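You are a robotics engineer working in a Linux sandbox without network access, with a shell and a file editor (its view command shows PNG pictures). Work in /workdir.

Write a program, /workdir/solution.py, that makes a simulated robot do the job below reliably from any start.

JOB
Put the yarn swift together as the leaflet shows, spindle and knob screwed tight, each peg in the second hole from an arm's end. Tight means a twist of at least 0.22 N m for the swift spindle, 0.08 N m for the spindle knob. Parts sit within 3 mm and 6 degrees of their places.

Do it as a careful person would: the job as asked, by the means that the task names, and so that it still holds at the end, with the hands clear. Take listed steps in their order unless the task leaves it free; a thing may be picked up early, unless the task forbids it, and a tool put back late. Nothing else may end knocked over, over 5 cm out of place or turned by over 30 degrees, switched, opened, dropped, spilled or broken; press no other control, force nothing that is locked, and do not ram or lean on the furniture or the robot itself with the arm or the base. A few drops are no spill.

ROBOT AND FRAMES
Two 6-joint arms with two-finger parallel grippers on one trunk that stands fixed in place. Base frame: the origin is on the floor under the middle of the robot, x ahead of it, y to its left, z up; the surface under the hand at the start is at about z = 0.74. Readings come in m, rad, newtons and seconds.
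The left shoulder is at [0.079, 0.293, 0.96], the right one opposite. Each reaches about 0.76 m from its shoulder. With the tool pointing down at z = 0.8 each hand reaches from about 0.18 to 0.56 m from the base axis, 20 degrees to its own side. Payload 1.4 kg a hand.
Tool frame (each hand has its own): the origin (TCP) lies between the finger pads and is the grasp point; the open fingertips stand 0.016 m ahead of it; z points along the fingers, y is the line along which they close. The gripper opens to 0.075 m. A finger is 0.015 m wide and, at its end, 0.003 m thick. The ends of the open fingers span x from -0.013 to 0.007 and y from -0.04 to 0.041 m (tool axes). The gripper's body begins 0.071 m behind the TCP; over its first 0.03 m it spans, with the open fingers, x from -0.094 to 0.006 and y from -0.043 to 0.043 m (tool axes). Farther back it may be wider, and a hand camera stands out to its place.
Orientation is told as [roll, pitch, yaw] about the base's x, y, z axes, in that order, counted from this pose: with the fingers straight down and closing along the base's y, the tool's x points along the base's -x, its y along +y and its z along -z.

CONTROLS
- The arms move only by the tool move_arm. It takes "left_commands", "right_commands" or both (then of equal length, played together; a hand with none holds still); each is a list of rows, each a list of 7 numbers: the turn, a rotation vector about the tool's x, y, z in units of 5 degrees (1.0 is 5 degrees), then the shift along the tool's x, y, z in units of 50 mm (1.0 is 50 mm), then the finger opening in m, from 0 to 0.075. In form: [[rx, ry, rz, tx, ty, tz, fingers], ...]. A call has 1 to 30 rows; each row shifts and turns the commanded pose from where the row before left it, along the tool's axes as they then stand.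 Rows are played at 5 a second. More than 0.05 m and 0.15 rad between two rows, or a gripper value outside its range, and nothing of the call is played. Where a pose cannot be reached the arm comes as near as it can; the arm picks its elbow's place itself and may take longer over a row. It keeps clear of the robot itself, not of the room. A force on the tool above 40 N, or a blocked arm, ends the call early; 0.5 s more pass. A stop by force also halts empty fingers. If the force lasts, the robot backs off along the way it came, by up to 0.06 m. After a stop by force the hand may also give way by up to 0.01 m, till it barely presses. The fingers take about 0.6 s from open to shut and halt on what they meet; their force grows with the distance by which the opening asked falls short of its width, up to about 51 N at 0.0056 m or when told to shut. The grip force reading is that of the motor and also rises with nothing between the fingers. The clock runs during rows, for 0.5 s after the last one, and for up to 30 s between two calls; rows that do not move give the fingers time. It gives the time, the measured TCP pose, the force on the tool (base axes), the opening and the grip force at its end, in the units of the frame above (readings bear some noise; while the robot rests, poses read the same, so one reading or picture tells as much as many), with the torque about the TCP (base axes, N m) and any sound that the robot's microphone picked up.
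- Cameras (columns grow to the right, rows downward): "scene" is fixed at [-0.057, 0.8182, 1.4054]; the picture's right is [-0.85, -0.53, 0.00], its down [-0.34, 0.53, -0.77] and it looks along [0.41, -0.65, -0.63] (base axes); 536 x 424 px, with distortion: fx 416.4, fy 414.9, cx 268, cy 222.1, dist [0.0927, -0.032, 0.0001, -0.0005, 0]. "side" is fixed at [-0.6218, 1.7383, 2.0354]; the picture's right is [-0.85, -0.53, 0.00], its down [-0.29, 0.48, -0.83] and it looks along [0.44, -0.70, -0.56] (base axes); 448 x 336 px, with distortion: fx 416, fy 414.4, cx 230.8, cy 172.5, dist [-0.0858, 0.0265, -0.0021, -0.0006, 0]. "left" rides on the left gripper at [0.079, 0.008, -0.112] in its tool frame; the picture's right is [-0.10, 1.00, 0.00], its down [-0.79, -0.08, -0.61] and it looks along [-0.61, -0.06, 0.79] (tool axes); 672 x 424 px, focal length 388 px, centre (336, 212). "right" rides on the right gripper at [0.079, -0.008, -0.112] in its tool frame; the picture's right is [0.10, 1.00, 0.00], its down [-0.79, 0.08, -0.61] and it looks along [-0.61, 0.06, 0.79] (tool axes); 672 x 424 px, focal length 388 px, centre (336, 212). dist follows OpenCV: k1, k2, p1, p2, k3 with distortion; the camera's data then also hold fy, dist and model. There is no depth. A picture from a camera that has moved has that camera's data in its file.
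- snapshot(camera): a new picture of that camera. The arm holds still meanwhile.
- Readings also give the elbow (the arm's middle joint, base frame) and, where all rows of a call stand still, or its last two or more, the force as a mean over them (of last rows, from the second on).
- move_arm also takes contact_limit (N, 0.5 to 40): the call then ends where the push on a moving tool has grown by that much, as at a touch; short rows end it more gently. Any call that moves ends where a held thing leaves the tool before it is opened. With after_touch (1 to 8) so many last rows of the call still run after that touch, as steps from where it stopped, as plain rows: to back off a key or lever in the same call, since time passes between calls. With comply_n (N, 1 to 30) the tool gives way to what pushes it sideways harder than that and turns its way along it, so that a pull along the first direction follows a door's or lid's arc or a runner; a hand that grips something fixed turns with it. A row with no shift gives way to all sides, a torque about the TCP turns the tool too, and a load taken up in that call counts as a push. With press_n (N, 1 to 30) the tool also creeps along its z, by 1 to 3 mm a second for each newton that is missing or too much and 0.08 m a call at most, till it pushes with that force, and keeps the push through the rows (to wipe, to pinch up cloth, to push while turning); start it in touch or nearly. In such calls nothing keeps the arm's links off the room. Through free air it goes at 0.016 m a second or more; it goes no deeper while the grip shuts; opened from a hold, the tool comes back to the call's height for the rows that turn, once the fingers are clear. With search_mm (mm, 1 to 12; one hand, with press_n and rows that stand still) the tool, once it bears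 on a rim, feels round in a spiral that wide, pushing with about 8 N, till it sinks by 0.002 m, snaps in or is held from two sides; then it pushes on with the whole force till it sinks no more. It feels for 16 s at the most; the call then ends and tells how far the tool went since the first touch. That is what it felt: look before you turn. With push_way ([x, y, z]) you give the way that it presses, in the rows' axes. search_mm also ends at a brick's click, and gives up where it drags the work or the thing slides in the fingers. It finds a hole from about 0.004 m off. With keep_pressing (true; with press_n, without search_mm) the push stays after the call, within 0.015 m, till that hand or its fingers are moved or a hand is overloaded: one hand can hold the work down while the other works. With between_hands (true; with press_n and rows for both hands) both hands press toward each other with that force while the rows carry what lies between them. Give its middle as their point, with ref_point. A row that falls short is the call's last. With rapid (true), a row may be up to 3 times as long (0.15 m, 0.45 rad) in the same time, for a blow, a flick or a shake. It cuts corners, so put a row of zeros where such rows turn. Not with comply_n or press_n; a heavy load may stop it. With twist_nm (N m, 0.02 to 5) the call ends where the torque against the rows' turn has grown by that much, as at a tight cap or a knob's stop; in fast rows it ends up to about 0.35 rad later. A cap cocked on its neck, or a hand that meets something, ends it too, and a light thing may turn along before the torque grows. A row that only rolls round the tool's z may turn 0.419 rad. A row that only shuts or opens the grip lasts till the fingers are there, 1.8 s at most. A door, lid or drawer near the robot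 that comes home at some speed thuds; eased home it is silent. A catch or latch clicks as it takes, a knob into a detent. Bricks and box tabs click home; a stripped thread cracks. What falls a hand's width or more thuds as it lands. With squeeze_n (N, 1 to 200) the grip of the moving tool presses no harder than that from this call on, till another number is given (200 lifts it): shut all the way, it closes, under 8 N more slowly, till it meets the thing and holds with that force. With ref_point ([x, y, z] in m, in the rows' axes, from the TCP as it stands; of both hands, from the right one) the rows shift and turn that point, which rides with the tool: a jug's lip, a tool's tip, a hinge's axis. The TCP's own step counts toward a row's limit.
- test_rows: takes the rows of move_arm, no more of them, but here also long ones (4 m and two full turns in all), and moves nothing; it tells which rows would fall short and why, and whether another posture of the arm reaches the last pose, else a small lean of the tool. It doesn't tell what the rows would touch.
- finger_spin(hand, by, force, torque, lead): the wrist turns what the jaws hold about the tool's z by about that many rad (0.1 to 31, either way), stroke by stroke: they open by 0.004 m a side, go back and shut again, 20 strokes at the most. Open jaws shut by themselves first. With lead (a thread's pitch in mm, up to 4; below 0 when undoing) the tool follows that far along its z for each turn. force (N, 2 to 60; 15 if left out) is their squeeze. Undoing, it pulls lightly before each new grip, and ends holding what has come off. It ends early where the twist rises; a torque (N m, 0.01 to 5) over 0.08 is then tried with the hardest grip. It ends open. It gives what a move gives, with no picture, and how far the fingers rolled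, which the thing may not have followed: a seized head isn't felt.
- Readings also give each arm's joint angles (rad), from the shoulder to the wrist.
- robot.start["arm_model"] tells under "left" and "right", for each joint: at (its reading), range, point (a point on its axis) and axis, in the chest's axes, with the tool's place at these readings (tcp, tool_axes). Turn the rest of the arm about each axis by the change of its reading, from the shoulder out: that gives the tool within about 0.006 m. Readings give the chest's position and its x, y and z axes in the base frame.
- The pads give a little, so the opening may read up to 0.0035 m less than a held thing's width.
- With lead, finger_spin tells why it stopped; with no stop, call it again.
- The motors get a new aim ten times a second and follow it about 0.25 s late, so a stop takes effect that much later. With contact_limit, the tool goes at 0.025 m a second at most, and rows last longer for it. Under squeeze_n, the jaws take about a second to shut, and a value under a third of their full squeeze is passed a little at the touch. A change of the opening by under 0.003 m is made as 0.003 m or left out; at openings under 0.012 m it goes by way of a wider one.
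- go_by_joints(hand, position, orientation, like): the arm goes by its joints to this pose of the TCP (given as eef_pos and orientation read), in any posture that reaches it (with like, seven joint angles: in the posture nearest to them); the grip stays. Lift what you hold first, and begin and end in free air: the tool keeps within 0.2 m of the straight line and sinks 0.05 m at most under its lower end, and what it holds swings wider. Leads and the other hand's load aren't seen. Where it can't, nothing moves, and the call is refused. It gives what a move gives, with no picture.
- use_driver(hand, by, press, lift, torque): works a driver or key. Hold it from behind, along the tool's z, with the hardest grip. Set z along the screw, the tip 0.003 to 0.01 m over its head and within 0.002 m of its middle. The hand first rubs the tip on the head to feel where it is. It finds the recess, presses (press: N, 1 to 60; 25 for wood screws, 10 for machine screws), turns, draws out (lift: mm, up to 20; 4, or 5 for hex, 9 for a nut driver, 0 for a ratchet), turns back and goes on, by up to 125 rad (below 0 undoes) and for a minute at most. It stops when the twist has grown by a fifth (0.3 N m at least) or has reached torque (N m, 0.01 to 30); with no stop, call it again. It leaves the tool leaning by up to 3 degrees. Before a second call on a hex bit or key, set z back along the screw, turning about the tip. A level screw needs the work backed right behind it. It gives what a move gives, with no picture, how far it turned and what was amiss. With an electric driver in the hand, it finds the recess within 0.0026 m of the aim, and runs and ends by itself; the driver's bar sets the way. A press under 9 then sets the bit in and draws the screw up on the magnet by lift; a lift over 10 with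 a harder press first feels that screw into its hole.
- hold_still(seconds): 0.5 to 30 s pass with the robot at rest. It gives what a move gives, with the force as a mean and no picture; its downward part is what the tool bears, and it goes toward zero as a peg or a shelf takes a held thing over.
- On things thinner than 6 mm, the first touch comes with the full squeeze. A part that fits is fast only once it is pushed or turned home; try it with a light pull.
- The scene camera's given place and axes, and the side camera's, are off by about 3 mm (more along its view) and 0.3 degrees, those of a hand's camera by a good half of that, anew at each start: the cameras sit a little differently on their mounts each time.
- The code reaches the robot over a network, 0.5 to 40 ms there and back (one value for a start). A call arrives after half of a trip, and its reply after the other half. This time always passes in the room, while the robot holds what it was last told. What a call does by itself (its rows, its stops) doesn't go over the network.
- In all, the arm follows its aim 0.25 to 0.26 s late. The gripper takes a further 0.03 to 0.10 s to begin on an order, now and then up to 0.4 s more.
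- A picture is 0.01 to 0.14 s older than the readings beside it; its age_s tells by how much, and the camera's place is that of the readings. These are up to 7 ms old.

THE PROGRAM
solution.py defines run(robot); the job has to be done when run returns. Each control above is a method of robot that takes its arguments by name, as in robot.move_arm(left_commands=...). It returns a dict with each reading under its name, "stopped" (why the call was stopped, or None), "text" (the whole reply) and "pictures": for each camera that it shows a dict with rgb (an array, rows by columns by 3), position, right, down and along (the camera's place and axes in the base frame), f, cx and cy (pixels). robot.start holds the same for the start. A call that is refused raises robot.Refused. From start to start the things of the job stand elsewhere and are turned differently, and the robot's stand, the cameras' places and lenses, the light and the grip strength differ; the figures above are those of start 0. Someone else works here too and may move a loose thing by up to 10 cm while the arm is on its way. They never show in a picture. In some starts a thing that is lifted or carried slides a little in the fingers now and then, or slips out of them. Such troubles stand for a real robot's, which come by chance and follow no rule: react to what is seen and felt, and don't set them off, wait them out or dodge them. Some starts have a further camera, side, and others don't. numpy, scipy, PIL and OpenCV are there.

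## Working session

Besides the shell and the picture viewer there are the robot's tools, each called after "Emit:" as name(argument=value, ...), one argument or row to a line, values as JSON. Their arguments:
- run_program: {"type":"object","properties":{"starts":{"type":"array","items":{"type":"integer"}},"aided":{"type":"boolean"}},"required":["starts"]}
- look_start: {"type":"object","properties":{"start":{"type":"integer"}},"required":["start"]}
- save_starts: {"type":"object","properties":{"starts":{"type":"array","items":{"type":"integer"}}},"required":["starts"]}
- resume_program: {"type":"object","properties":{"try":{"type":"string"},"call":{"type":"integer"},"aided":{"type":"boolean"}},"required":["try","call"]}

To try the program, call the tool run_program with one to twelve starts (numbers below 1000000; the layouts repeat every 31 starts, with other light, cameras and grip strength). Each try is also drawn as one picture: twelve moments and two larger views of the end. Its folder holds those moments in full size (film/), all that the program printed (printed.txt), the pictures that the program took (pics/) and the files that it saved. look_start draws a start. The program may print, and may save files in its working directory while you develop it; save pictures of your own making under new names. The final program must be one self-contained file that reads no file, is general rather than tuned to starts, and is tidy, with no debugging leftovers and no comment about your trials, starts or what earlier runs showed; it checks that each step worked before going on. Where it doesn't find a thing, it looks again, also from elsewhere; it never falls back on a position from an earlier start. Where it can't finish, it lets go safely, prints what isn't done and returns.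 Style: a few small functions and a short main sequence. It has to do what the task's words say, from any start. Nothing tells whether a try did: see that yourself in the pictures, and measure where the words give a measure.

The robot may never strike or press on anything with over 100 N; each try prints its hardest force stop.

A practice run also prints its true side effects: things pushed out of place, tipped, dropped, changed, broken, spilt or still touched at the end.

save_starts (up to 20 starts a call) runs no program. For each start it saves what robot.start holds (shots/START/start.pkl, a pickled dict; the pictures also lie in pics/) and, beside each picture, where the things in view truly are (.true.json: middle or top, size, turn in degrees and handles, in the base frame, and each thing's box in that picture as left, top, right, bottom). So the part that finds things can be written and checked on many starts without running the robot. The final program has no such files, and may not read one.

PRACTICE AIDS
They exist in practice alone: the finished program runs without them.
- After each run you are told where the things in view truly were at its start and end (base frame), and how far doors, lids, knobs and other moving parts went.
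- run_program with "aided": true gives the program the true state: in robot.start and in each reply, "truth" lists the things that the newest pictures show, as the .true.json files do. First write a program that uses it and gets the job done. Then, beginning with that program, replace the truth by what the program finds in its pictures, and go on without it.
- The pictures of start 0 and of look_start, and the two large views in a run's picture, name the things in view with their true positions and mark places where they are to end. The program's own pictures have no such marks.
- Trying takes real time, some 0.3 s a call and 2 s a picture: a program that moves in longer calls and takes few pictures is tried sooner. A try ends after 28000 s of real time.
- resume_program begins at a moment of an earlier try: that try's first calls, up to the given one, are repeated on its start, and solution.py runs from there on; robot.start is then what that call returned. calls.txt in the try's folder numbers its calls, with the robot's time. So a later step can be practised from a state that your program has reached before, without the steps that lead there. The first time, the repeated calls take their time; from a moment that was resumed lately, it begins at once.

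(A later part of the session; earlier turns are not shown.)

```bash
cd /workdir && cat src/i_steps.py
```

```text
# ---------------------------------------------------------------- looking round

LOOKOUTS = [np.array([x, y, TABLE]) for x in (0.27, 0.42, 0.57) for y in (-0.3, -0.05, 0.2, 0.45)]


def obstacles(bench, *but):
    return Relief([thing for thing in bench.things + [bench.stand] if thing not in but])


def park(bench, hand):
    aside = pose([0.17, 0.56 * hand.sign, 0.95], tool_at(1.15 * hand.sign, 0.1))
    if norm(hand.p - aside[:3, 3]) > 0.08:
        hand.lag = np.zeros(6)
        hand.play(route(hand, aside, obstacles(bench, hand.held)))


def travel(bench, hand, T):
    """Bring the tool to T, after getting the other hand out of the way."""
    park(bench, bench.hands[hand is bench.hands[0]])
    hand.lag = np.zeros(6)
    hand.play(route(hand, T, obstacles(bench, hand.held)))


def look_at(bench, point):
    """Look at the point from above, if possible with an empty hand, and search that picture for whatever is lost."""
    best = (np.inf, None, None)
    for hand in bench.hands:
        sight = apply(hand.camera.local, 0.33 * unit([0, -0.22, 1]))
        turns = [tool_at(yaw, pitch) for yaw in TURNS for pitch in (-0.15, 0, 0.2)]
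        poses = np.array([pose(point - R @ sight, R) for R in turns])
        relief = obstacles(bench, hand.held)
        total = cost(hand, poses, relief, OPEN) + 0.3 * np.abs(hand.joints(poses) - hand.joints(hand.T)).max(1)
        if hand.held:
            total += 5 + relief.crowding(poses @ hand.held.local, hand.held.shape.skin)
        if total.min() < best[0]:
            best = (total.min(), hand, poses[total.argmin()])
    _, hand, T = best
    if hand is None:
        return {}
    if not hand.held:
        hand.grip = OPEN
    travel(bench, hand, T)
    seen = bench.look(hand)
    bench.search()
    return seen


def scan(bench, picture):
    """Search a picture of the scene camera for the large things that are lost."""
    view = View(picture, bench.scene)
    for thing in list(bench.lost):
        if thing.shape.radius > 0.1:
            bench.find(view, thing)


def locate(bench, thing):
    """If the thing is lost, look for it: where it was last, in the scene with the hands aside, then all over the table."""
    thing = thing.chain[-1]
    last = np.r_[thing.p[:2], TABLE]
    if thing in bench.lost and thing.p[2]:
        look_at(bench, last)
    if thing in bench.lost and is_bar(thing):
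        for hand in bench.hands:
            park(bench, hand)
        scan(bench, bench.robot.snapshot(camera="scene")["pictures"]["scene"])
    points = sorted(LOOKOUTS, key=lambda point: norm(point - last))
    for point in points + [point + RANDOM.uniform([-0.05, 0.03, 0], [0.07, 0.15, 0]) for point in points]:
        if thing in bench.lost:
            look_at(bench, point)
    if thing in bench.lost:
        raise Trouble(f"the {thing.name} is nowhere to be seen")


def tell_apart(bench, kind, *shapes):
    """The two feet differ only in the side that their notch is on, and so do the two arms."""
    lower, upper = bench.parts["lower " + kind], bench.parts["upper " + kind]
    margin = 0
    for thing, sign in ((lower, 1), (upper, -1)) * 2:
        if abs(margin) < 12:
            look_at(bench, thing.p + 0.03 * RANDOM.normal(size=3) * [1, 1, 0] * (margin != 0))
            doubt = 2 * bench.belief.doubt(thing, bench.view.camera) + LEEWAY
            fits = [bench.view.fit(Thing(kind, shape, thing.T), bench.around(thing), doubt) for shape in shapes]
            margin += sign * sum(k * found.count * (found.met - 0.5) for k, found in zip((1, -1), fits) if all(fits))
            P('>> twins', kind, round(margin), [f and (round(f.met, 2), f.count) for f in fits])  #D
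    for thing, name, shape in zip((lower, upper) if margin > 0 else (upper, lower), ("lower ", "upper "), shapes):
        thing.name, thing.shape = name + kind, shape
        bench.parts[thing.name] = thing


def survey(bench):
    """Find everything: large things in the scene picture, the rest with the hands' cameras."""
    scan(bench, bench.robot.start["pictures"]["scene"])
    for hand in bench.hands:
        bench.look(hand)
        bench.search()
    for name in ("block", "spindle"):
        bench.forget(bench.parts[name])
        locate(bench, bench.parts[name])
    for thing in bench.parts.values():
        locate(bench, thing)
    tell_apart(bench, "foot", LOWER_FOOT, UPPER_FOOT)
    tell_apart(bench, "arm", LOWER_ARM, UPPER_ARM)


def vouched(seen, thing):
    """Whether anything was seen of the thing and of all that stands with it."""
    return any(seen[other] for other in seen if other.chain[-1] is thing.chain[-1])


def must_see(bench, hand, thing):
    """Look, and make sure that the thing is where it should be."""
    seen = bench.look(hand)
    if seen.get(thing) is False and (thing.name == "peg" or not vouched(seen, thing)):
        bench.missed = thing if thing.name == "peg" else thing.chain[-1]
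        raise Trouble(f"the {thing.name} is not where it was")


def verify(bench, thing):
    """Have a good look at a thing that was missed. What is gone from there is lost, till it is found again."""
    seen = look_at(bench, thing.p) or {thing: False}
    near = [other for other in seen if seen[other] is False and norm(other.p - thing.p) < 0.1]
    for gone in {other.chain[-1] for other in near if not vouched(seen, other)}:
        bench.forget(gone)
    if thing in near and thing.carrier and vouched(seen, thing):
        bench.forget(thing)
    bench.search()


# ---------------------------------------------------------------- taking parts and setting them down

def reach_for(bench, hand, thing, way):
    """Put the open fingers round the thing."""
    hand.grip = way.opening
    travel(bench, hand, before(grasp(thing, way)))
    must_see(bench, hand, thing)
    hand.settle(raised(grasp(thing, way), 0.028), 0.003)
    hand.trim()
    hand.go(raised(grasp(thing, way), 0.005), stride=0.012)
    must_see(bench, hand, thing)
    hand.settle(grasp(thing, way), 0.001, tries=2)


def close_on(bench, hand, thing, width):
    """Shut the fingers, which centres the thing between them and turns it flat against them."""
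    hand.fingers(0)
    if abs(hand.opening - width) > 0.004:
        bench.shake(thing, 3)
        raise Trouble(f"the fingers have not closed on the {thing.name}")
    local = inv(hand.T) @ thing.T
    if is_bar(thing):
        local = moved(local, turn=swing(local[:3, 1], Y * np.sign(local[1, 1])))
    else:
        local = moved(local, turn=swing(local[:3, 2], unit(local[:3, 2] * [1, 0, 1])))
    ahead = np.r_[unit(np.cross(hand.T[:3, 1], Z)) @ hand.T[:3, :3], 0, 0, 0]
    spread = np.vstack([np.diag([0.0007, 0.0007, 0.0007, 0.008, 0.02, 0.008]), 0.0015 * ahead])
    bench.belief.put(thing, moved(local, -Y * local[1, 3]), spread, hand)
    hand.held = thing


def lift(hand, height):
    """Straight up at first, then on to that height as near to straight as the arm can."""
    top = within_reach(hand, hand.reading(moved(hand.T, Z * height + (overhang(hand.held) if hand.held else 0))))
    start = raised(hand.arm.read, min(height, 0.02))
    hand.play(line(hand.arm.read, start, 0.012) + line(start, top, 0.015))


def take(bench, hand, thing, way):
    hand.mishaps.append(grasp(thing, way))
    reach_for(bench, hand, thing, way)
    close_on(bench, hand, thing, way.width)
    lift(hand, 0.035)
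    hand.mishaps.pop()
    bench.look(hand)


def let_go(bench, hand, carrier=None):
    thing, hand.held = hand.held, None
    hand.fingers(hand.opening + 0.014)
    bench.belief.hand_over(thing, carrier)
    bench.belief.loosen(thing, [0.001] * 3 + [0.01] * 3)


def withdraw(bench, hand):
    lift(hand, 0.045)
    return bench.look(hand)


def best_variant(bench, hand, goal, rise):
    thing = hand.held
    costs = delivery(hand, thing, inv(thing.local), goal, rise, obstacles(bench, thing))
    if np.isinf(costs.min()):
        raise Trouble(f"the {thing.name} can't be brought to its place as it is held")
    return variants(thing, goal)[costs.argmin()]


def set_down(bench, hand, goal):
    """Put the held thing on the table."""
    thing = hand.held
    goal = best_variant(bench, hand, goal, 0.02)
    travel(bench, hand, raised(goal, 0.02) @ inv(thing.local))
    bench.look(hand)
    hand.trim()
    hand.go(raised(goal, -0.002) @ inv(thing.local), stride=0.007)
    let_go(bench, hand)
    roll = 30 if lies(thing) else 1
    bench.belief.put(thing, levelled(thing.T, rest_for(thing)), play(thing) * [3, 3, 2, roll, roll, 3])
    if withdraw(bench, hand).get(thing) is False:
        verify(bench, thing)


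# ---------------------------------------------------------------- where to build, and where parts wait

# Half sizes of the rectangles about the site, along the lower foot and across it, that a waiting part has to keep out of.
FEET = [(0.16, 0.045), (0.055, 0.16)]
KEEP_OUT = {"lower foot": [], "upper foot": FEET[:1], "spindle": FEET, "ring": FEET, "lower arm": FEET, "peg": [(0.25, 0.25)],
            "upper arm": FEET + [(0.05, 0.225)], "knob": [(0.24, 0.055), (0.055, 0.24), (0.1, 0.1)]}
CROSS = np.array([(a, b, -0.01) for k in np.linspace(-0.145, 0.145, 15) for w in (-0.03, 0.03) for a, b in ((k, w), (w, k))])
SWEEP = np.array([(r * np.cos(a), r * np.sin(a), 0.052) for r in (0.17, 0.204) for a in np.arange(0, 2 * np.pi, 0.08)])


def in_the_way(thing, poses):
    """For each of these poses in the site's frame, whether the thing would hinder the work from there."""
    points = np.abs(spread_out(poses, thing.shape.skin)[..., :2])
    return sum(((points < half).all(2).any(1) for half in KEEP_OUT[thing.name]), np.zeros(len(poses), bool))


def choose_site(bench):
    """A place for the lower foot: near both arms, with room for the swift to spin, and with few parts to clear away."""
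    foot, loose = bench.parts["lower foot"], [thing for thing in bench.parts.values() if thing.name in KEEP_OUT]
    sites = np.array([levelled(foot.T, rest_for(foot))] + [
        pose((x, y, 0), rot(Z * yaw)) @ rest_for(foot)
        for x, y, yaw in itertools.product(np.arange(0.33, 0.48, 0.0125), np.arange(0.04, 0.36, 0.02), TURNS[:12])])
    relief, places = obstacles(bench, *loose), sites[:, :2, 3]
    total = relief.crowding(sites, SWEEP) + relief.crowding(sites, CROSS) + 50 * ~bench.on_table(sites, CROSS)
    total += 100 * np.maximum(np.linalg.norm(places - shoulder(1)[:2], axis=1) - 0.4, 0)
    total += 25 * np.maximum(np.linalg.norm(places - shoulder(-1)[:2], axis=1) - 0.58, 0)
    total += sum((3 if is_bar(thing) else 2) * in_the_way(thing, np.linalg.inv(sites) @ thing.T) for thing in loose)
    total[0] -= 1.5
    P('>> site', total.min().round(1), total.argmin(), places[total.argmin()], round(np.degrees(heading(sites[total.argmin(), :3, 0]))))  #D
    return sites[total.argmin()]


def rest_for(thing):
    return KINDS[thing.name].rests[thing.name == "spindle"]


def rests(bench, thing, relief, count):
    """Some free places on the table where the thing can wait."""
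    turned = np.array([pose(R=rot(Z * yaw)) @ rest_for(thing) for yaw in RANDOM.uniform(-np.pi, np.pi, 200)])
    poses = np.tile(turned, (80 if is_bar(thing) else 20, 1, 1))
    poses[:, :2, 3] += RANDOM.uniform([0.24, -0.35], [0.6, 0.6], (len(poses), 2))
    poses = poses[bench.on_table(poses, 1.1 * thing.shape.skin[::7])]
    poses = poses[~in_the_way(thing, inv(bench.site) @ poses)]
    crowding = relief.crowding(poses, thing.shape.skin)
    return poses[np.argsort(crowding, kind="stable")[:min(count, (crowding < 0.5).sum())]]


def plan_relay(bench, thing, goal, rise):
    """The cheapest move to a free place from which the thing can go to the goal, if one is given: cost, hand, way, place."""
    relief, best = obstacles(bench, thing), (np.inf, None, None, None)
    options = pickups(bench.hands, thing, relief)
    for rest in rests(bench, thing, relief, 60) if options else ():
        total, hand, way = plan_move(options, thing, rest, 0.02, relief)
        if total < best[0]:
            there = Thing(thing.name, thing.shape, rest)
            onward = pickups(bench.hands, there, relief)
            total += plan_move(onward, there, rest if goal is None else goal, rise, relief)[0]
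            best = min(best, (total, hand, way, rest), key=lambda plan: plan[0])
    P('PLAN relay', thing.name, '%.1f' % best[0], best[1] and (best[1].name, np.round(best[2], 3), best[3][:2, 3]))  #D
    return best


def hemmed_in(bench, thing):
    """Whether the thing is a bar that lies too near the robot's stand for a good grip."""
    if not is_bar(thing) or thing.p[0] > 0.25:
        return False
    grips = pickups(bench.hands, thing, obstacles(bench, thing))
    P('>> hemmed', thing.name, thing.p, min([value + near_stand(hand, grasp(thing, way), way.opening) for value, hand, way in grips], default=99))  #D
    return all(value + near_stand(hand, grasp(thing, way), way.opening) > 5 for value, hand, way in grips)


def hooks(hand, thing, out):
    """Ways to hook the shut fingers behind a bar, beside its notch: cost, pose of the tool, and which end that pulls out."""
    _, half_width, half_height = thing.shape.skin.max(0)
    for offset, behind, turn, pitch, lean in itertools.product(
            (-0.11, -0.042, 0.042, 0.11), (0.014, 0.009), (-1.57, 1.57), (0, 0.3), (0.65, 0.8)):
        R = rot(np.cross(Z, out) * lean) @ tool_at(heading(out) + turn, pitch)
        tip = apply(thing.T, [offset, 0, half_height - 0.009]) - out * (half_width + behind)
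        hook = pose(tip - 0.016 * R[:, 2], R)
        points = apply(hand.reading(moved(hook, 0.004 * out + 0.014 * Z)), hand_skin(0))
        overlap = np.max(0.176 - points[np.abs(points[:, 2] - 0.825) < 0.03, 0], initial=0)
        yield strain(hand, hook) + 400 * overlap + 15 * abs(offset) - 100 * behind + lean, hook, offset


def draw_out(bench, thing):
    """Pull a bar away from the robot's stand. It swings about its far end."""
    relief, out, options = obstacles(bench, thing), thing.T[:3, 1] * np.sign(thing.T[0, 1]), []
    for hand in bench.hands:
        for (value, hook, offset), pull in itertools.product(hooks(hand, thing, out), (0.05, 0.035, 0.02)):
            pivot = thing.p - thing.T[:3, 0] * np.sign(offset) * thing.shape.radius
            pulled = moved(thing.T, turn=swing(hook[:3, 3] - pivot, hook[:3, 3] + out * pull - pivot) * Z, about=pivot)
            poses = np.array([moved(hook, 0.03 * (out + Z)), moved(hook, out * (pull + 0.012))])
            total = value + cost(hand, poses, relief, 0).sum() + relief.crowding(pulled[None], thing.shape.skin)[0]
            options.append((total - 50 * pull, hand, pulled, inv(thing.T) @ hook, *poses))
    total, hand, pulled, hold, waiting, end = min(options, key=lambda option: option[0])
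    P('>> draw', thing.name, hand.name, total, hold[:3, 2:].T.round(3), gap(thing.T, pulled).round(3))  #D
    if total < LAST_RESORT:
        hand.fingers(0)
        travel(bench, hand, waiting)
        must_see(bench, hand, thing)
        hook = thing.T @ hold
        with contextlib.suppress(Trouble):
            hand.settle(moved(hook, 0.004 * out + 0.014 * Z), 0.003)
        with contextlib.suppress(Trouble):
            hand.go(hook, hook, stride=0.007)
        hand.go(end, end, stride=0.007)
        lift(hand, 0.06)
        thing.local = pulled
        bench.forget(thing)
        locate(bench, thing)
    return total < LAST_RESORT


def free_up(bench, thing):
    """Find the thing, and get it out from beside the robot's stand if need be."""
    locate(bench, thing)
    for _ in range(3):
        if not hemmed_in(bench, thing) or not draw_out(bench, thing):
            return


def put_aside(bench, thing, goal=None, rise=0.02, limit=np.inf):
    """Move the thing to a better place, if that can be done for less than the limit."""
    total, hand, way, rest = plan_relay(bench, thing, goal, rise)
    if total < limit:
        take(bench, hand, thing, way)
        set_down(bench, hand, rest)
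    return total < limit


def empty(bench, hand):
    """Set down what the hand holds, at the easiest free place: as it should rest, else a little higher, else on end."""
    thing = hand.held
    if thing is None:
        return
    relief = obstacles(bench, thing)
    places = rests(bench, thing, relief, 100)
    on_end = [pose((*place[:2, 3], TABLE - thing.shape.skin[:, 2].min())) for place in places if not is_bar(thing)]
    for goals in (places, [raised(place, 0.008) for place in places], on_end):
        costs = [delivery(hand, thing, inv(thing.local), goal, 0.02, relief).min() for goal in goals]
        if np.isfinite(costs).any():
            return set_down(bench, hand, goals[np.argmin(costs)])
    raise Trouble(f"there is no place to set the {thing.name} down")


def fetch(bench, thing, goal, rise):
    """Take the thing up so that it can go to the goal; if no one grasp does that well, move it to a better place first."""
    for hand in bench.hands:
        if hand.held is thing:
            if np.isfinite(delivery(hand, thing, inv(thing.local), goal, rise, obstacles(bench, thing)).min()):
                return hand
        empty(bench, hand)
    for relays in range(3):
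        free_up(bench, thing)
        relief = obstacles(bench, thing)
        total, hand, way = plan_move(pickups(bench.hands, thing, relief), thing, goal, rise, relief)
        P('PLAN', thing.name, '%.1f' % total, hand and hand.name, way and np.round(way, 3))  #D
        stays = thing.name in ("peg", "spindle") and not lies(thing)
        if total < 6 + 3 * relays or stays and hand or not put_aside(bench, thing, goal, rise, total - 1.5):
            break
    else:
        hand = None
    if hand is None:
        if bench.parts["lower arm"].carrier is bench.parts["spindle"]:
            turn_arms(bench, 0.8, 0.2)
        raise Trouble(f"the {thing.name} can't be brought to its place")
    take(bench, hand, thing, way)
    return hand


def lay_foot(bench):
    """Clear a site, and lay the lower foot there."""
    foot = bench.parts["lower foot"]
    for thing in bench.parts.values():
        locate(bench, thing)
    bench.site = choose_site(bench)
    for thing in sorted(bench.parts.values(), key=lambda thing: thing.shape.radius):
        if thing.name in KEEP_OUT and in_the_way(thing, inv(bench.site)[None] @ thing.T)[0]:
            free_up(bench, thing)
            if not put_aside(bench, thing):
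                look_at(bench, LOOKOUTS[RANDOM.integers(len(LOOKOUTS))])
                raise Trouble(f"the {thing.name} can't be cleared away")
    if norm(gap(foot.T, bench.site)) > 0.01:
        set_down(bench, fetch(bench, foot, bench.site, 0.02), bench.site)
    locate(bench, foot)
    if norm(foot.p - bench.site[:3, 3]) > 0.015:
        raise Trouble("the lower foot is not at its site")
```

```bash
cd /workdir && cat src/f_hand.py && cat src/j_fit.py | sed -n 1,431p
```

```text
# ---------------------------------------------------------------- hands

OPEN = 0.075
ARM_ERRORS = [0.03] * 5 + [0.07] + [0.03] * 4 + [0.006] * 3 + [0.012] * 2 + [0.005] * 3
WOBBLE = np.array([0.0006] * 3 + [0.0026] * 3)
MOST_LAG = np.array([0.01] * 3 + [0.04] * 3)


class Arm(Thing):
    """The tool's pose by its reading, with the joints' offsets and sag and the errors of the base and the tool."""

    def __init__(self, sign):
        super().__init__("arm", local=np.zeros(len(ARM_ERRORS)))
        self.sign, self.read, self.cache = sign, None, None

    def true(self, read, errors=None):
        e = self.local if errors is None else errors
        q = inverse(self.sign, read)
        T, joints = forward(self.sign, q)
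        out = np.array([np.cos(q[0]), -self.sign * np.sin(q[0]), 0])
        load = np.r_[(joints[:3] - T[:3, 3]) @ out, (joints[3] - T[:3, 3]) @ np.cross(Z, out)]
        T = forward(self.sign, q + e[:6] + np.r_[0, e[6:10] * load, 0])[0] @ inv(T) @ read @ pose(e[15:])
        return moved(T, e[10:13], np.r_[e[13:15], 0], shoulder(self.sign))

    def note(self, read):
        self.read, self.cache = read, {}

    @property
    def T(self):
        if "T" not in self.cache:
            self.cache["T"] = self.true(self.read)
        return self.cache["T"]

    def nudge(self, step):
        self.local = self.local + step
        self.cache.pop("T", None)

    def own_slope(self):
        if "slope" not in self.cache:
            steps = self.local + 1e-5 * np.eye(len(self.local))
            self.cache["slope"] = np.column_stack([gap(self.T, self.true(self.read, e)) / 1e-5 for e in steps])
        return self.cache["slope"]


def line(A, B, stride, turn=0.14):
    """The poses of the rows that lead straight from A to B."""
    d = gap(A, B)
    count = int(np.ceil(max(norm(d[:3]) / stride, norm(d[3:]) / min(turn, 9 * stride), 1e-3)))
    return [between(A, B, (i + 1) / count) for i in range(count)]


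class Trouble(Exception):
    """A step did not go as planned."""


class Hand(Thing):
    """A gripper with its camera. It is told true poses, and works out the readings that go with them."""

    def __init__(self, robot, side, belief):
        self.robot, self.belief, self.sign = robot, belief, 1 if side == "left" else -1
        self.arm = belief.enter(Arm(self.sign), ARM_ERRORS)
        super().__init__(side, carrier=self.arm)
        belief.enter(self, WOBBLE)
        self.grip, self.held, self.aligned, self.mishaps = OPEN, None, False, []
        self.note(robot.start)
        self.command, self.lag = self.arm.read, np.zeros(6)
        mount = inv(self.arm.read) @ stated_pose(robot.start["pictures"][side])
        self.camera = belief.enter(Thing("camera", local=mount, carrier=self), [0.002] * 3 + [0.003] * 3)

    def note(self, reply):
        R = Rotation.from_euler("xyz", reply[self.name + "_orientation"]).as_matrix() @ DOWN
        read = pose(reply[self.name + "_eef_pos"], R)
        if self.arm.read is not None:
            keep = np.exp(-norm(gap(self.arm.read, read) * [8, 8, 8, 2, 2, 2]) - 0.02)
            self.local = between(np.eye(4), self.local, keep)
            self.belief.loosen(self, WOBBLE * np.sqrt(1 - keep ** 2), keep)
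            self.belief.loosen(self.arm, np.multiply(ARM_ERRORS, 0.02 * np.sqrt(1 - keep)))
        self.arm.note(read)
        self.reply, self.force = reply, np.array(reply[self.name + "_contact_force"])
        self.opening = reply[self.name + "_opening"]
        self.shape = gripper(round(self.opening * 500) * 2)

    def picture(self):
        return View(self.robot.snapshot(camera=self.name)["pictures"][self.name], self.camera)

    def reading(self, T):
        """The reading at which the tool truly is at T."""
        read = T
        for _ in range(4):
            d = gap(self.arm.true(read) @ self.local, T)
            read = moved(read, d[:3], d[3:])
        return read

    def pushing(self, T, force, point):
        """The command under which the tool, held at T, pushes with that force at that point."""
        return sprung(self.sign, self.reading(T), np.r_[force, np.cross(point - T[:3, 3], force)])

    def joints(self, poses):
        """The joint readings, roughly, for true poses of the tool."""
        return inverse(self.sign, poses) - self.arm.local[:6]

    def play(self, path, grip=None, **options):
        """Set the fingers if a grip is given; then go through these readings, one a row, commanding ahead by the lag."""
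        aims = [self.command]
        if grip is not None:
            self.grip, aims = grip, aims * 2
        for T in path:
            wanted = moved(T, self.lag[:3], self.lag[3:])
            aim = clamped(self.sign, wanted)
            if norm(gap(aim, wanted)[:3]) > 0.02:
                raise Trouble(f"the {self.name} arm does not reach that far")
            aims += line(aims[-1], aim, 0.049, 0.44 if "rapid" in options else 0.14)
        for first in range(0, len(aims) - 1, 30):
            part = aims[first:first + 31]
            steps = [inv(A) @ B for A, B in zip(part, part[1:])]
            rows = [[*map(float, np.r_[np.degrees(rotvec(d)) / 5, d[:3, 3] / 0.05]), self.grip] for d in steps]
            self.note(self.robot.move_arm(**{self.name + "_commands": rows}, **options))
            self.command = part[-1]
            stopped = self.reply["stopped"]
            if stopped or "out of reach" in self.reply["text"] or norm(gap(self.command, self.arm.read)[:3]) > 0.06:
                self.rest()
                raise Trouble(f"the {self.name} arm was stopped: {stopped or 'it fell short'}")
            if self.held and self.opening < 0.003:
                raise Trouble(f"the {self.held.name} has slipped out")

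    def rest(self):
        """Take the load off the arm: its command becomes the pose that it has."""
        here = {"position": "_eef_pos", "orientation": "_orientation", "like": "_joint angles"}
        self.command, self.lag = self.arm.read, np.zeros(6)
        self.note(self.robot.go_by_joints(hand=self.name, **{key: self.reply[self.name + v] for key, v in here.items()}))

    def trim(self):
        """Make up, from now on, for what friction and load keep the tool behind its command in free air."""
        self.lag = np.clip(gap(self.arm.read, self.command), -MOST_LAG, MOST_LAG)

    def go(self, *poses, stride=0.02):
        path = [self.arm.read]
        for T in poses:
            path += line(path[-1], self.reading(T), stride)
        self.play(path[1:])

    def settle(self, T, within, tries=3):
        """Go to T in free air, and correct till it is that near."""
        for _ in range(tries):
            d = gap(self.T, T)
            if max(norm(d[:2]), abs(d[2]) / 2, norm(d[3:]) / 12) < within:
                break
            self.trim()
            self.go(T)

    def fingers(self, opening):
        self.grip = float(np.clip(opening, 0, OPEN))
        self.play([self.arm.read])


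# ---------------------------------------------------------------- fitting parts

class Joint(NamedTuple):
    """Where a part goes on its base."""
    base: Thing
    seat: np.ndarray
    entry: float  # how far above its seat the part begins to engage
    mouth: float = 0.0  # where on the part's axis that happens
    male: bool = False
    rest: float = 0.0  # how far above its seat it stays until it is screwed down


def height(thing, joint):
    return (inv(joint.base.T @ joint.seat) @ thing.T)[2, 3]


def sits(thing, joint):
    x, y, z = (inv(joint.seat) @ thing.local)[:3, 3]
    return thing.carrier is joint.base and np.hypot(x, y) < 0.01 and z < joint.rest + (0.006 if thing.name == "peg" else 0.003)


class Fit:
    """The held part over its seat. Places are in mm from where it begins to engage, leans in degrees, pushes in N."""

    def __init__(self, bench, hand, joint):
        self.bench, self.hand, self.thing, self.joint = bench, hand, hand.held, joint
        goal = best_variant(bench, hand, raised(joint.base.T @ joint.seat, joint.rest), joint.entry + 0.02)
        self.seat = inv(joint.base.T) @ raised(goal, -joint.rest)
        tool = goal @ inv(self.thing.local)
        ahead = unit(np.cross(tool[:3, 1], Z))
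        ahead *= -1 if is_bar(self.thing) and ahead @ (tool - goal)[:3, 3] < -0.01 else 1
        self.axes = np.column_stack([ahead, np.cross(Z, ahead), Z])
        self.pitch, self.level, self.tip = np.arctan2(-tool[2, 0], -tool[2, 2]), None, None
        P('>> fit', self.thing.name, hand.name, round(self.pitch, 2), hand.joints(tool).round(2))  #D

    def part(self, place, lean=(0, 0), yaw=0):
        T = moved(self.joint.base.T @ self.seat, self.axes @ place / 1000 + Z * self.joint.entry)
        return moved(T, turn=self.axes @ np.radians([-lean[1], lean[0], yaw]), about=apply(T, Z * self.joint.mouth))

    def tool(self, *where):
        return self.part(*where) @ inv(self.thing.local)

    @property
    def place(self):
        mouth = Z * self.joint.mouth
        return (apply(self.thing.T, mouth) - apply(self.part((0, 0, 0)), mouth)) @ self.axes * 1000

    def play(self, *steps):
        """Each step is a place, then a lean, a push and a yaw if there are any."""
        def command(place, lean=(0, 0), push=(0, 0, 0), yaw=0):
            mouth = apply(self.part(place), Z * self.joint.mouth)
            return self.hand.pushing(self.tool(place, lean, yaw), self.axes @ push, mouth)
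        self.hand.play([command(*step) for step in steps])

    @property
    def sunk(self):
        """How far the part is above the level at which it was felt to rest, by the arm's readings alone; else as it is seen."""
        if self.level is None:
            return self.place[2]
        now, then = (apply(self.hand.arm.true(read), self.tip)[2] for read in (self.hand.arm.read, self.level))
        return (now - then) * 1000

    def look(self, shaken=0.0):
        """Look again, as the base may have moved. The arms tip when a peg presses on them."""
        self.bench.shake(self.joint.base, shaken)
        if self.thing.name == "peg":
            self.bench.belief.loosen(self.joint.base, ROCK * shaken)
        must_see(self.bench, self.hand, self.joint.base)

    def hover(self, aside=0):
        """Bring the part over its place, first to one side if it would hide that."""
        travel(self.bench, self.hand, self.tool((0, -aside, 16)))
        self.look(1)
        self.hand.trim()
        self.hand.go(self.tool((0, 0, 12)), self.tool((0, 0, 7)))
        self.look()
        self.hand.trim()

    def back_off(self, *where):
        self.hand.go(raised(self.hand.T, 0.01 - self.place[2] / 1000), self.tool(*where), stride=0.012)

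    def peck(self, u, v, gain, depths=(-2, -1)):
        """Lift the part clear and set it down lightly. It comes down the same way each time, so its error can be learnt."""
        hand, yaw = self.hand, 3 * is_bar(self.thing)
        self.play(*[[(u, v, h), (0, 0), (0, 0, 0), yaw * max(h - 6, 0) / 10] for h in (16, 16, 10, 6, 3, 0, *depths[:-1])],
                  [(u, v, depths[-1]), (0, 0), (0, 0, -2)])
        error = gap(hand.T, self.tool((u, v, self.place[2])))
        P('>> peck', self.thing.name, np.round([u, v], 1), self.place.round(1), np.degrees(error[3:] @ self.axes).round(1))  #D
        hand.lag = np.clip(hand.lag + gain * error * [1, 1, 0, 0.5, 0.5, 1], -MOST_LAG, MOST_LAG)

    def rests(self):
        """Take in that the part rests on its base's face. This corrects its range, which the camera judges poorly."""
        thing, belief, error = self.thing, self.bench.belief, self.place[2] / 1000
        sight = unit(thing.local[:3, 3] - self.hand.camera.local[:3, 3])
        belief.loosen(thing, [np.r_[sight * min(abs(error), 0.006), 0, 0, 0]])
        belief.observe(thing, self.joint.base, raised(thing.T, -error), np.diag([0, 0, 0.0003 ** -2, 0, 0, 0]))

    def feel(self):
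        """Touch down beside the hole, to find the level of its mouth."""
        for _ in range(4):
            self.peck(0, 6, 0.8)
            self.look(1)
            error = self.place[2]
            P('>> feel', self.place.round(1))  #D
            self.level, self.tip = self.hand.arm.read, apply(self.thing.local, Z * self.joint.mouth)
            self.bench.shake(self.joint.base, abs(error) / 4)
            self.rests()
            if error > -2.5:
                return
        raise Trouble(f"the {self.thing.name} finds nothing to rest on")

    def push_home(self):
        """Press the part down in growing steps, rocking it, and stirring it where it sticks. True if it is well in."""
        depth, stuck = (self.joint.rest - self.joint.entry) * 1000, False
        for step in (4, 8, 16, 16, 16, 16, 16):
            (u, v, top), sunk = self.place, self.sunk
            end = max(top - step, depth)
            stir = [[(u, v, top), (0, 0), (-3 * np.cos(a), 3 * np.sin(a), -1.5)] for a in np.arange(9) * np.pi / 4]
            press = [[(u, v, h), (np.cos(2 * k), np.sin(2 * k)), (0, 0, -0.7)]
                     for k, h in enumerate(np.linspace(top, end, int(abs(top - end) / 4) + 2))]
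            self.play(*[[(u, v, top + 2)], *stir] * int(stuck), *press, [(u, v, end), (0, 0), (0, 0, -3)], [(u, v, end)])
            self.look(1)
            P('>> home', self.place.round(1), round(depth, 1), round(self.sunk, 1))  #D
            stuck = self.sunk > sunk - 1.2
            if norm(self.place[:2]) > 6 or stuck and self.sunk > -2.5:
                return False
            if max(self.place[2], self.sunk) < min(depth + 3, depth / 2):
                return True
        return max(self.place[2], self.sunk) < -7 and self.thing.name != "upper arm"


class Chances:
    """Where the hole may be, about the place where it is seen, after the tries so far."""

    def __init__(self, fit):
        self.spots = np.dstack(np.meshgrid(*[np.arange(-24, 25) / 4] * 2, indexing="ij"))
        offsets = (self.spots - [GRIPS[fit.thing.name].aim, 0]) / [1.7 + 3 * max(fit.pitch, 0) * (fit.thing.name != "peg"), 1.3]
        self.chance = (1 + (offsets ** 2).sum(2)) ** -3

    def best(self):
        return self.spots[np.unravel_index(cv2.GaussianBlur(self.chance, (0, 0), 3).argmax(), self.chance.shape)]

    def missed(self, place):
        self.chance *= 1 - 0.8 * np.exp(-((self.spots - place[:2]) ** 2).sum(2) ** 2)


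def cross_lap(bench, hand, joint):
    """Lay the held foot into the other's notch: tilted, so that first one pair of walls and then the other find each other."""
    fit = Fit(bench, hand, joint)
    travel(bench, hand, fit.tool((4, -26, 17), (7, 0)))
    for attempt in range(4):
        fit.look(2 * (attempt > 0))
        hand.trim()
        hand.go(fit.tool((4, -12, 8), (7, 0)))
        fit.look()
        hand.trim()
        fit.play([(4, -12, 3), (7, 0)], [(4, -12, -2.5), (7, 0)], [(2, -12, -2.5), (7, 0)],
                 [(0, -12, -2.5), (7, 0), (-1, 0, 0)], [(0, -12, -5), (4, 3), (-1, 0, -0.5)],
                 [(0, -12, -8), (1, 6), (-1, 0, -1)], [(0, -11, -11), (0, 10), (-0.5, 0, -1)],
                 [(0, -10, -12), (0, 11), (0, 0, -1)])
        P('>> lap1', fit.place.round(1))  #D
        if fit.place[2] < -5:
            fit.play([(0, -5, -13), (0, 11), (0, 0.7, -1)], [(0, 0, -14), (0, 11), (0, 1.4, -1)],
                     [(0, 0, -14.5), (0, 11), (0, 2, -1)], [(0, 0, -16), (0, 7), (0, 2, -1.5)],
                     [(0, 0, -17), (0, 3), (0, 2, -2)], [(0, 0, -19), (0, 0), (0, 1.5, -3)],
                     [(0, 0, -21), (0, 0), (0, 0, -5)], [(0, 0, -21), (0, 0), (0, 0, -1)])
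            bench.shake(joint.base, 5)
            if fit.place[2] < -15:
                bench.belief.pin(fit.thing, joint.base, fit.seat, [0.0007, 0.0007, 1, 1, 1, 0.01])
            bench.look(hand)
            P('>> lap2', fit.place.round(1))  #D
            if height(fit.thing, joint) < 0.003:
                return
        fit.back_off((4, -26, 17), (7, 0))
    raise Trouble("the feet do not go into each other")


def plug(bench, hand, joint):
    """Put the held part's tenon into its hole, or its hole on the pin. Each try goes where the hole is then likeliest to be."""
    fit = Fit(bench, hand, joint)
    chances = Chances(fit)
    for _ in range(4):
        fit.hover(aside=25 * (not joint.male))
        fit.feel()
        for _ in range(10):
            fit.peck(*chances.best(), 0.5)
            fit.look(0.5)
            P('>>   then', fit.place.round(1), round(fit.sunk, 1))  #D
            if abs(fit.sunk) < 0.5:
                fit.rests()
            chances.missed(fit.place)
            if min(fit.sunk, fit.place[2] + 1.8) < -0.5 and norm(fit.place[:2]) < 4.5 and fit.push_home():
                return
        fit.back_off((0, 0, 16))
    empty(bench, hand)
    raise Trouble(f"the {fit.thing.name} does not go in")


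def stick_in(bench, hand, joint):
    """Put the held peg into its hole. After a miss the arms swing back level and may have spun, so they are looked at anew."""
    fit = Fit(bench, hand, joint)
    chances, arms = Chances(fit), [bench.parts["lower arm"], bench.parts["upper arm"]]
    fit.hover()
    untouched = [arm.local for arm in arms]
    for _ in range(14):
        fit.peck(*chances.best(), 0.6, depths=(-3, -6, -8))
        fit.look(2)
        P('>>   then', fit.place.round(1))  #D
        if fit.place[2] < -1.5 and norm(fit.place[:2]) < 4.5 and fit.push_home():
            return
        if fit.place[2] > -4:
            fit.rests()
        chances.missed(fit.place)
        hand.go(raised(hand.T, 0.024))
        for arm, local in zip(arms, untouched):
            arm.local = moved(local, turn=Z * gap(local, arm.local)[5])
        fit.look(1)
        P('>>   top', fit.place.round(1))  #D
    raise Trouble("the peg does not go in")


# ---------------------------------------------------------------- screwing

LEAD = 0.00125 / (2 * np.pi)


class Screwing:
    """A hand that turns a part clockwise on its thread. Angles count from where a stroke begins."""

    def __init__(self, bench, hand, thing, joint, hold):
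        self.bench, self.hand, self.thing, self.joint, self.width = bench, hand, thing, joint, GRIPS[thing.name].width
        runs = clockwise_runs(cost(hand, variants(thing, thing.T) @ hold, obstacles(bench, thing), self.width + 0.016))
        self.start, self.span = TURNS[runs.argmax()], TURNS[max(runs.max() - 1, 0)]
        self.hold = pose(R=rot(Z * self.start)) @ hold

    @property
    def angle(self):
        return wrap(heading((self.thing.T @ self.hold)[:3, 1]) - heading(self.hand.T[:3, 1]) - 2) + 2

    def path(self, end, press):
        poses = [self.thing.T @ pose(R=rot(-Z * angle)) @ self.hold
                 for angle in np.linspace(self.angle, end, int(abs(end - self.angle) / 0.39) + 2)]
        return [self.hand.pushing(T, -Z * press, self.thing.p) for T in poses]

    def turn(self, end, press):
        """Turn on to that angle while pressing down. Gives the twist that is left at the end."""
        hand, thing, start = self.hand, self.thing, self.angle
        hand.lag = np.zeros(6)
        hand.play(self.path(end, press)[not hand.grip:], grip=0.0 if hand.grip else None, rapid=True)
        if abs(hand.opening - self.width) > 0.004:
            raise Trouble(f"the fingers have lost the {thing.name}")
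        thing.local = raised(thing.local, -np.clip(LEAD * (self.angle - start), 0, max(height(thing, self.joint), 0)))
        return hand.reply[hand.name + "_ft_torque"][2]

    def release(self):
        self.hand.play(self.path(self.angle + 0.02, 0)[1:])
        self.bench.belief.loosen(self.thing.chain[-1], SLIDE * [1, 1, 1, 1, 1, 3])
        self.bench.belief.loosen(self.thing, [0.0001, 0.0001, 0.0002, 0.002, 0.002, 0])

    def back(self):
        """Let go, turn back to where the strokes begin, and look."""
        self.release()
        self.hand.play(self.path(0, 0)[1:], grip=self.width + 0.014, rapid=True)
        must_see(self.bench, self.hand, self.thing)
        NOTE(self.bench, 'turned', self.thing, self.joint.base.T @ self.joint.seat)  #D

    def tighten(self, torque):
        """Long strokes bring the part near its seat. Then it is felt for; pressing keeps the feet from turning along.

        Late in a stroke the fingers may bind, so the twist counts only soon after a fresh grip.
        """
        resisted, aim, tight = 0, self.angle, False
        for _ in range(200):
            if tight or aim + (0.04 if resisted else 0.14) > self.span + 0.02:
                self.back()
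                resisted, aim = min(resisted, 3), 0
            free_turn = (height(self.thing, self.joint) - 0.0013) / LEAD
            aim += 0.04 if resisted else np.clip(free_turn, 0.14, max(self.span - aim, 0.14))
            twist = self.turn(aim, min(4 + 4 * resisted, 14) if self.joint.male else 3)
            P('>> twist', round(aim, 2), round(self.angle, 2), twist, '%.1f' % (height(self.thing, self.joint) * 1000), self.hand.force, self.hand.arm.read[2, 3])  #D
            tight = resisted and twist > torque * (1 if resisted < 8 else 0.75)
            if tight and aim < 0.6:
                return
            resisted = resisted + 1 if twist > 0.12 else max(min(resisted, 3) - 1, 0)
        raise Trouble(f"the {self.thing.name} does not get tight")


def screw(bench, thing, joint, torque):
    """Screw a part that sits on its thread till it resists with that torque."""
    locate(bench, thing)
    ways = [Way(0, pitch, 0, GRIPS[thing.name].width) for pitch in (0, 0.15)]
    options = [(Screwing(bench, hand, thing, joint, inv(thing.T) @ grasp(thing, way)), way)
               for way in ways for hand in bench.hands]
    screwing, way = max(options, key=lambda option: option[0].span - option[1].pitch)
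    hand = screwing.hand
    P('>> screw', hand.name, way.pitch, screwing.span)  #D
    reach_for(bench, hand, thing, way._replace(yaw=screwing.start))
    screwing.tighten(torque)
    screwing.release()
    hand.fingers(way.opening)
    withdraw(bench, hand)
    NOTE(bench, 'tight', thing, joint.base.T @ joint.seat)  #D
    if abs(height(thing, joint)) > 0.003:
        raise Trouble(f"the {thing.name} is tight, but not on its seat")
    bench.belief.put(thing, joint.seat, RATTLE * [1, 1, 1, 1, 1, 0], joint.base)


def seat(bench, hand, joint):
    """The held part is on its base: it rides on that from now on."""
    thing, hand.held = hand.held, None
    local, above = inv(joint.base.T) @ thing.T, max(height(thing, joint) - joint.rest, 0)
    T = min(variants(thing, joint.seat), key=lambda T: norm(gap(T, local)[3:])) if is_bar(thing) else joint.seat
    spins = thing.name == "lower arm"
    spread = [0.0003, 0.0003, 0.0015 + above / 2, 0.01, 0.01, 0.03 if spins else 0.005 * is_bar(thing)]
    bench.belief.put(thing, moved(T, Z * (joint.rest + above / 3), Z * gap(T, local)[5] * spins), spread, joint.base)


def mount(bench, thing, joint, fit=plug):
    """Fetch a part, fit it, and see that it sits."""
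    locate(bench, joint.base)
    bench.site = bench.parts["lower foot"].T
    hand = fetch(bench, thing, joint.base.T @ raised(joint.seat, joint.rest), joint.entry + 0.02)
    fit(bench, hand, joint)
    seat(bench, hand, joint)
    if thing.name == "knob":
        screwing = Screwing(bench, hand, thing, joint, inv(thing.T) @ hand.T)
        screwing.turn(screwing.span, 3)
        screwing.release()
    hand.fingers(hand.opening + 0.014)
    bench.shake(joint.base, 2)
    if not withdraw(bench, hand).get(thing) or not sits(thing, joint):
        verify(bench, thing)
    NOTE(bench, 'left', thing, joint.base.T @ joint.seat)  #D
    if not sits(thing, joint):
        raise Trouble(f"the {thing.name} does not sit as it should")


# ---------------------------------------------------------------- the arms and their pegs

def turn_arms(bench, angle, within):
    """Swing the mounted arms round by that angle, guiding one of them between the half-open fingers."""
    lower, spindle = bench.parts["lower arm"], bench.parts["spindle"]
    goal = heading(lower.local[:3, 0]) + angle
    for _ in range(5):
        angle = wrap(goal - heading(lower.local[:3, 0]))
        if abs(angle) < within:
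            return
        turns = np.linspace(0, angle, int(abs(angle) / 0.1) + 2)
        riders = [thing for thing in bench.things if lower in thing.chain]
        fixed, best = obstacles(bench, *riders), (-np.inf,)
        for arm in filter(is_bar, riders):
            for value, hand, way in pickups([hand for hand in bench.hands if not hand.held], arm, obstacles(bench, arm)):
                if abs(way.offset) > 0.06 and not way.lean:
                    poses = np.array([moved(grasp(arm, way), turn=Z * turn, about=spindle.p) for turn in turns])
                    count = np.argmin(np.r_[cost(hand, poses, fixed, way.opening) < 3, False])
                    best = max(best, (12 * count / len(turns) - value, count, arm, hand, way), key=lambda option: option[0])
        if np.isinf(best[0]) or best[1] < 2:
            break
        _, count, arm, hand, way = best
        P('>> turn', round(angle, 2), round(turns[count - 1], 2), arm.name, hand.name, np.round(way, 2))  #D
        reach_for(bench, hand, arm, way)
        hand.fingers(way.width + 0.003)
        start, local = grasp(arm, way), lower.local
        arc = [moved(start, turn=Z * turn, about=spindle.p) for turn in turns[1:count]]
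        hand.go(*arc)
        hand.settle(arc[-1], 0.002)
        lower.local = moved(local, turn=Z * gap(start, hand.T)[5])
        bench.shake(lower, 2)
        hand.fingers(way.opening)
        withdraw(bench, hand)
        NOTE(bench, 'turned', lower, bench.parts['upper foot'].T)  #D
    for hand in bench.hands:
        empty(bench, hand)
    raise Trouble("the arms can't be turned")


def free_holes(bench, holes):
    """The holes that have no peg yet. A peg that was lost and is found standing in one of them counts."""
    for thing in [bench.parts["lower arm"], *bench.pegs]:
        locate(bench, thing)
    for peg, hole in itertools.product(bench.pegs, holes):
        if peg.carrier is None and not lies(peg) and norm(peg.p - (hole.base.T @ hole.seat)[:3, 3]) < 0.012:
            bench.belief.put(peg, hole.seat, 4 * RATTLE, hole.base)
    return [hole for hole in holes if not any(sits(peg, hole) for peg in bench.pegs)]


def set_peg(bench, holes, number):
    """Put the next peg in. If the free holes are hard to reach, first turn the arms."""
    lower, free = bench.parts["lower arm"], free_holes(bench, holes)
    if len(holes) - len(free) >= number:
        return
    pegs = [hand.held for hand in bench.hands if hand.held]
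    pegs = pegs or [peg for peg in bench.pegs if not any(sits(peg, hole) for hole in holes)]
    plans, local = [], lower.local
    options = {peg: pickups(bench.hands, peg, obstacles(bench, peg)) for peg in pegs}
    for angle, extra in ((0, 0), (np.pi, 2.5), (np.pi / 2, 3.5), (-np.pi / 2, 3.5), (0.8, 4), (-0.8, 4)):
        lower.local = moved(local, turn=Z * angle)
        for peg in pegs if not plans or min(plans)[0] > extra + 2 else ():
            relief = obstacles(bench, peg)
            for hole in free:
                if peg.carrier in bench.hands:
                    total = delivery(peg.carrier, peg, inv(peg.local), hole.base.T @ hole.seat, 0.03, relief).min()
                else:
                    total = plan_move(options[peg], peg, hole.base.T @ hole.seat, 0.03, relief)[0]
                plans.append((min(total, 99) + extra, len(plans), angle, peg, hole))
    lower.local = local
    _, _, angle, peg, hole = min(plans)
    P('>> peg', round(min(plans)[0], 1), angle)  #D
    turn_arms(bench, angle, 0.12)
    mount(bench, peg, hole, stick_in)


def square_up(bench, holes):
    """Look at the whole swift, and bring the arms over the feet as the leaflet shows them."""
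    lower = bench.parts["lower arm"]
    for _ in range(6):
        seen = look_at(bench, lower.p)
        for peg in bench.pegs:
            if seen.get(peg) is False:
                verify(bench, peg)
        angle = wrap(heading(bench.parts["upper foot"].T[:3, 0]) - heading(lower.T[:3, 0]), np.pi)
        P('>> square', round(angle, 3), {t.name: s for t, s in seen.items()})  #D
        if free_holes(bench, holes):
            set_peg(bench, holes, len(holes))
        elif abs(angle) < 0.07:
            return
        else:
            turn_arms(bench, angle, 0.05)
    raise Trouble("the arms are not over the feet")
```

```bash
cd /workdir && cat src/k_main.py && cat dev/hooks.py | head -80
```

```text
# ---------------------------------------------------------------- the job

def recover(bench):
    """After a trouble: lift the hands off whatever they touch, and look for what was missed or dropped."""
    for hand in bench.hands:
        if hand.held and hand.opening < 0.003:
            bench.forget(hand.held)
            hand.held = None
        if hand.p[2] < TABLE + 0.18:
            hand.lag = np.zeros(6)
            with contextlib.suppress(Trouble):
                if not hand.held and hand.opening > 0.003:
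                    hand.fingers(hand.opening + 0.014)
                lift(hand, 0.04)
    missed, bench.missed = bench.missed, None
    if missed:
        verify(bench, missed)


def persist(bench, step, *details):
    """Do a step, and after a trouble do it again; if that goes on, with a fresh grip."""
    for attempt in range(9):
        try:
            if attempt:
                recover(bench)
            for hand in bench.hands if attempt in (3, 6) else ():
                empty(bench, hand)
            return step(bench, *details)
        except (Trouble, ValueError, bench.robot.Refused) as trouble:
            print(f"{trouble}; trying again")
            P('TROUBLE', step.__name__, trouble); checkpoint(bench, 'trouble_%d' % bench.robot.n)  #D
    raise Trouble("it failed too often")


def steps(bench):
    """The leaflet's steps: what each one is for, how it is done, and with what."""
    _, _, lower_arm, upper_arm, lower_foot, upper_foot, knob, ring, spindle = bench.parts.values()
    crosswise = rot(Z * np.pi / 2)
    in_foot = Joint(upper_foot, pose(Z * 0.0375), 0.0195, -0.045, male=True, rest=0.0075)
    on_top = Joint(spindle, pose(Z * 0.0452), 0.0113, -0.0115, rest=0.0072)
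    holes = [Joint(arm, pose([x, 0, 0.043]), 0.014, -0.049, male=True) for arm in (lower_arm, upper_arm) for x in (-0.14, 0.14)]
    return [("laying the lower foot", lay_foot),
            ("crossing the feet", mount, upper_foot, Joint(lower_foot, pose(R=crosswise), 0.021), cross_lap),
            ("setting the spindle in", mount, spindle, in_foot),
            ("tightening the spindle", screw, spindle, in_foot, 0.42),
            ("putting the ring on", mount, ring, Joint(spindle, pose(Z * 0.0117), 0.0383, -0.005)),
            ("putting the lower arm on", mount, lower_arm, Joint(spindle, pose(Z * 0.0247), 0.0283, -0.008)),
            ("putting the upper arm on", mount, upper_arm, Joint(lower_arm, pose(R=crosswise), 0.0203)),
            ("putting the knob on", mount, knob, on_top),
            ("tightening the knob", screw, knob, on_top, 0.22),
            *[(f"setting peg {number}", set_peg, holes, number) for number in range(1, 5)],
            ("squaring the arms up", square_up, holes)]


def stow(bench):
    for hand in bench.hands:
        empty(bench, hand)
    for hand in bench.hands:
        park(bench, hand)


def run(robot):
    robot = Rob(robot)  #D
    bench, to_do = Bench(robot), [("finding the parts",)]
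    try:
        persist(bench, survey)
        versus(bench); checkpoint(bench, 'survey')  #D
        to_do = steps(bench)
        while to_do:
            persist(bench, *to_do[0][1:])
            checkpoint(bench, 'step%d' % (15 - len(to_do)))  #D
            del to_do[0]
        print("The yarn swift is together.")
    except Trouble:
        print("Not done: " + ", ".join(step[0] for step in to_do))
    try:
        persist(bench, stow)
    except Trouble:
        print("The hands could not be put away.")
# development hooks: logging, checkpoints
LOG=open('log.txt','w')
exec(open('/workdir/dev/lay.py').read())
def P(*a): print(*a,file=LOG); LOG.flush()
TMAX=1300 if 'fake' not in os.getcwd() else 1e9
class Rob:
    _is_robot=True
    def __init__(s,r,n=0): s.r=r; s.start=r.start; s.n=n; s.Refused=r.Refused; s.truth=r.start.get('truth'); s.npic=0; s.t=r.start.get('time_s',0)
    def __getattr__(s,name):
        f=getattr(s.r,name)
        def g(**kw):
            try: o=f(**kw)
            except s.Refused as e:
                P('   REFUSED',name,e); raise
            if name!='test_rows': s.n+=1
            s.truth=o.get('truth',s.truth); s.t=o.get('time_s',s.t)
            if s.t>TMAX: raise RuntimeError('dev abort')
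            if name=='snapshot': s.last_pic=o['pictures'][kw['camera']]; s.npic+=1; return o
            side=kw.get('hand') or ('left' if 'left_commands' in kw or 'right_commands' not in kw else 'right')
            opt={k:(round(v,3) if isinstance(v,float) else v) for k,v in kw.items() if 'commands' not in k and k!='hand'}
            extra=[l for l in o['text'].split('\n') if not l.startswith(('time_s','left_e','right_e','left_o','right_o','left_c','right_c','left_f','right_f','left_g','right_g','left_j','right_j','chest','left joints','right joints','truth'))]
            if side+'_eef_pos' in o:
                P('   #%d %.1fs'%(s.n,s.t),side[0],name if name!='move_arm' else '%dr'%len(kw[side+'_commands']),opt or '',o[side+'_eef_pos'],'F',o[side+'_contact_force'],'M',o[side+'_ft_torque'],'g %.4f %.0f'%(o[side+'_opening'],o[side+'_gripper_force']),' | '.join(extra)[:400])
            else: P('   ',name,o['text'][:400])
            return o
        return g
LOOKS=[]
_sight=Bench.sight
def sight(self,view,thing,others):
    T0=inv(view.camera.T)@thing.T; r=_sight(self,view,thing,others)
    d=gap(view.camera.T@T0,thing.T)
    self.note=getattr(self,'note',[])+['%s%s'%(thing.name.replace('lower ','L').replace('upper ','U'),('(%.0f,%.0f,%.0f|%.1f)'%(*d[:3]*1000,np.degrees(norm(d[3:]))) if norm(d[:3])>.001 or norm(d[3:])>.01 else '') if r else {False:'!',None:'.'}[r])]
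    return r
Bench.sight=sight
_look=Bench.look
def look(self,hand,*a,**k):
    self.note=[]; self.view=None; state=dumps(self); r=_look(self,hand,*a,**k)
    P(' look %d'%len(LOOKS),hand.name,' '.join(self.note))
    pic=self.robot.last_pic; cam=getattr(hand,'camera',hand)
    LOOKS.append(dict(state=state,n=self.robot.n,pic=dict(pic,rgb=None,png=cv2.imencode('.png',np.asarray(pic['rgb'],np.uint8))[1]),cam=cam.T,things=[(t.name,t.T) for t in self.things],hands=[(h.T,h.opening) for h in self.hands],truth=self.robot.truth,side=hand.name))
    with open('looks.pkl','ab') as f: pickle.dump(LOOKS[-1],f); LOOKS[-1]=None
    return r
Bench.look=look
_find=Bench.find
def find(self,view,thing):
    _find(self,view,thing)
    if thing not in self.lost: P('   found',thing.name,thing.p.round(3).tolist(),'lying' if lies(thing) else '')
Bench.find=find
def checkpoint(B,name,**extra):
    P('== checkpoint',name,'call',B.robot.n,'t %.0f'%B.robot.t)
    open('cp_%s.pkl'%name,'wb').write(dumps((B,B.robot.n,extra)))
def restore(robot,path):
    r=Rob(robot); B,r.n,extra=loads(open(path,'rb').read(),r); return B
def versus(B,*names):
    for u in truth_things(B.robot.truth or []):
        c=[t for t in B.things if t.name==u.name or 'arm' in t.name and 'arm' in u.name]
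        if c and (not names or u.name in names):
            t=min(c,key=lambda t:norm(t.p-u.p)); P('    truth',u.name,u.p.round(3).tolist(),'y%.0f est y%.0f'%(np.degrees(heading(u.T[:3,0])),np.degrees(heading(t.T[:3,0]))),'est-true',((t.p-u.p)*1000).round(1))
def NOTE(B,tag,t,T,mouth=0):
    d=gap(T@pose(Z*mouth),t.T@pose(Z*mouth)); tr=[u for u in truth_things(B.robot.truth or []) if u.name==t.name or 'arm' in t.name and 'arm' in u.name]
    u=min(tr,key=lambda u:norm(u.p-t.p)) if tr else None
    P('>>',t.name,tag,'off',(d[:3]*1000).round(1),'tilt',np.degrees(swing(T[:3,2],t.T[:3,2]))[:2].round(1),'yaw %.1f'%wrap(np.degrees(d[5]),180) if t.shape.radius>.12 else '', 'true %s y%.0f est-true %s'%(u.p.round(3).tolist(),np.degrees(heading(u.T[:3,0])),((t.p-u.p)*1000).round(1)) if u else '')
START=int(os.getcwd().split('start')[-1]) if 'start' in os.getcwd() else 0
```

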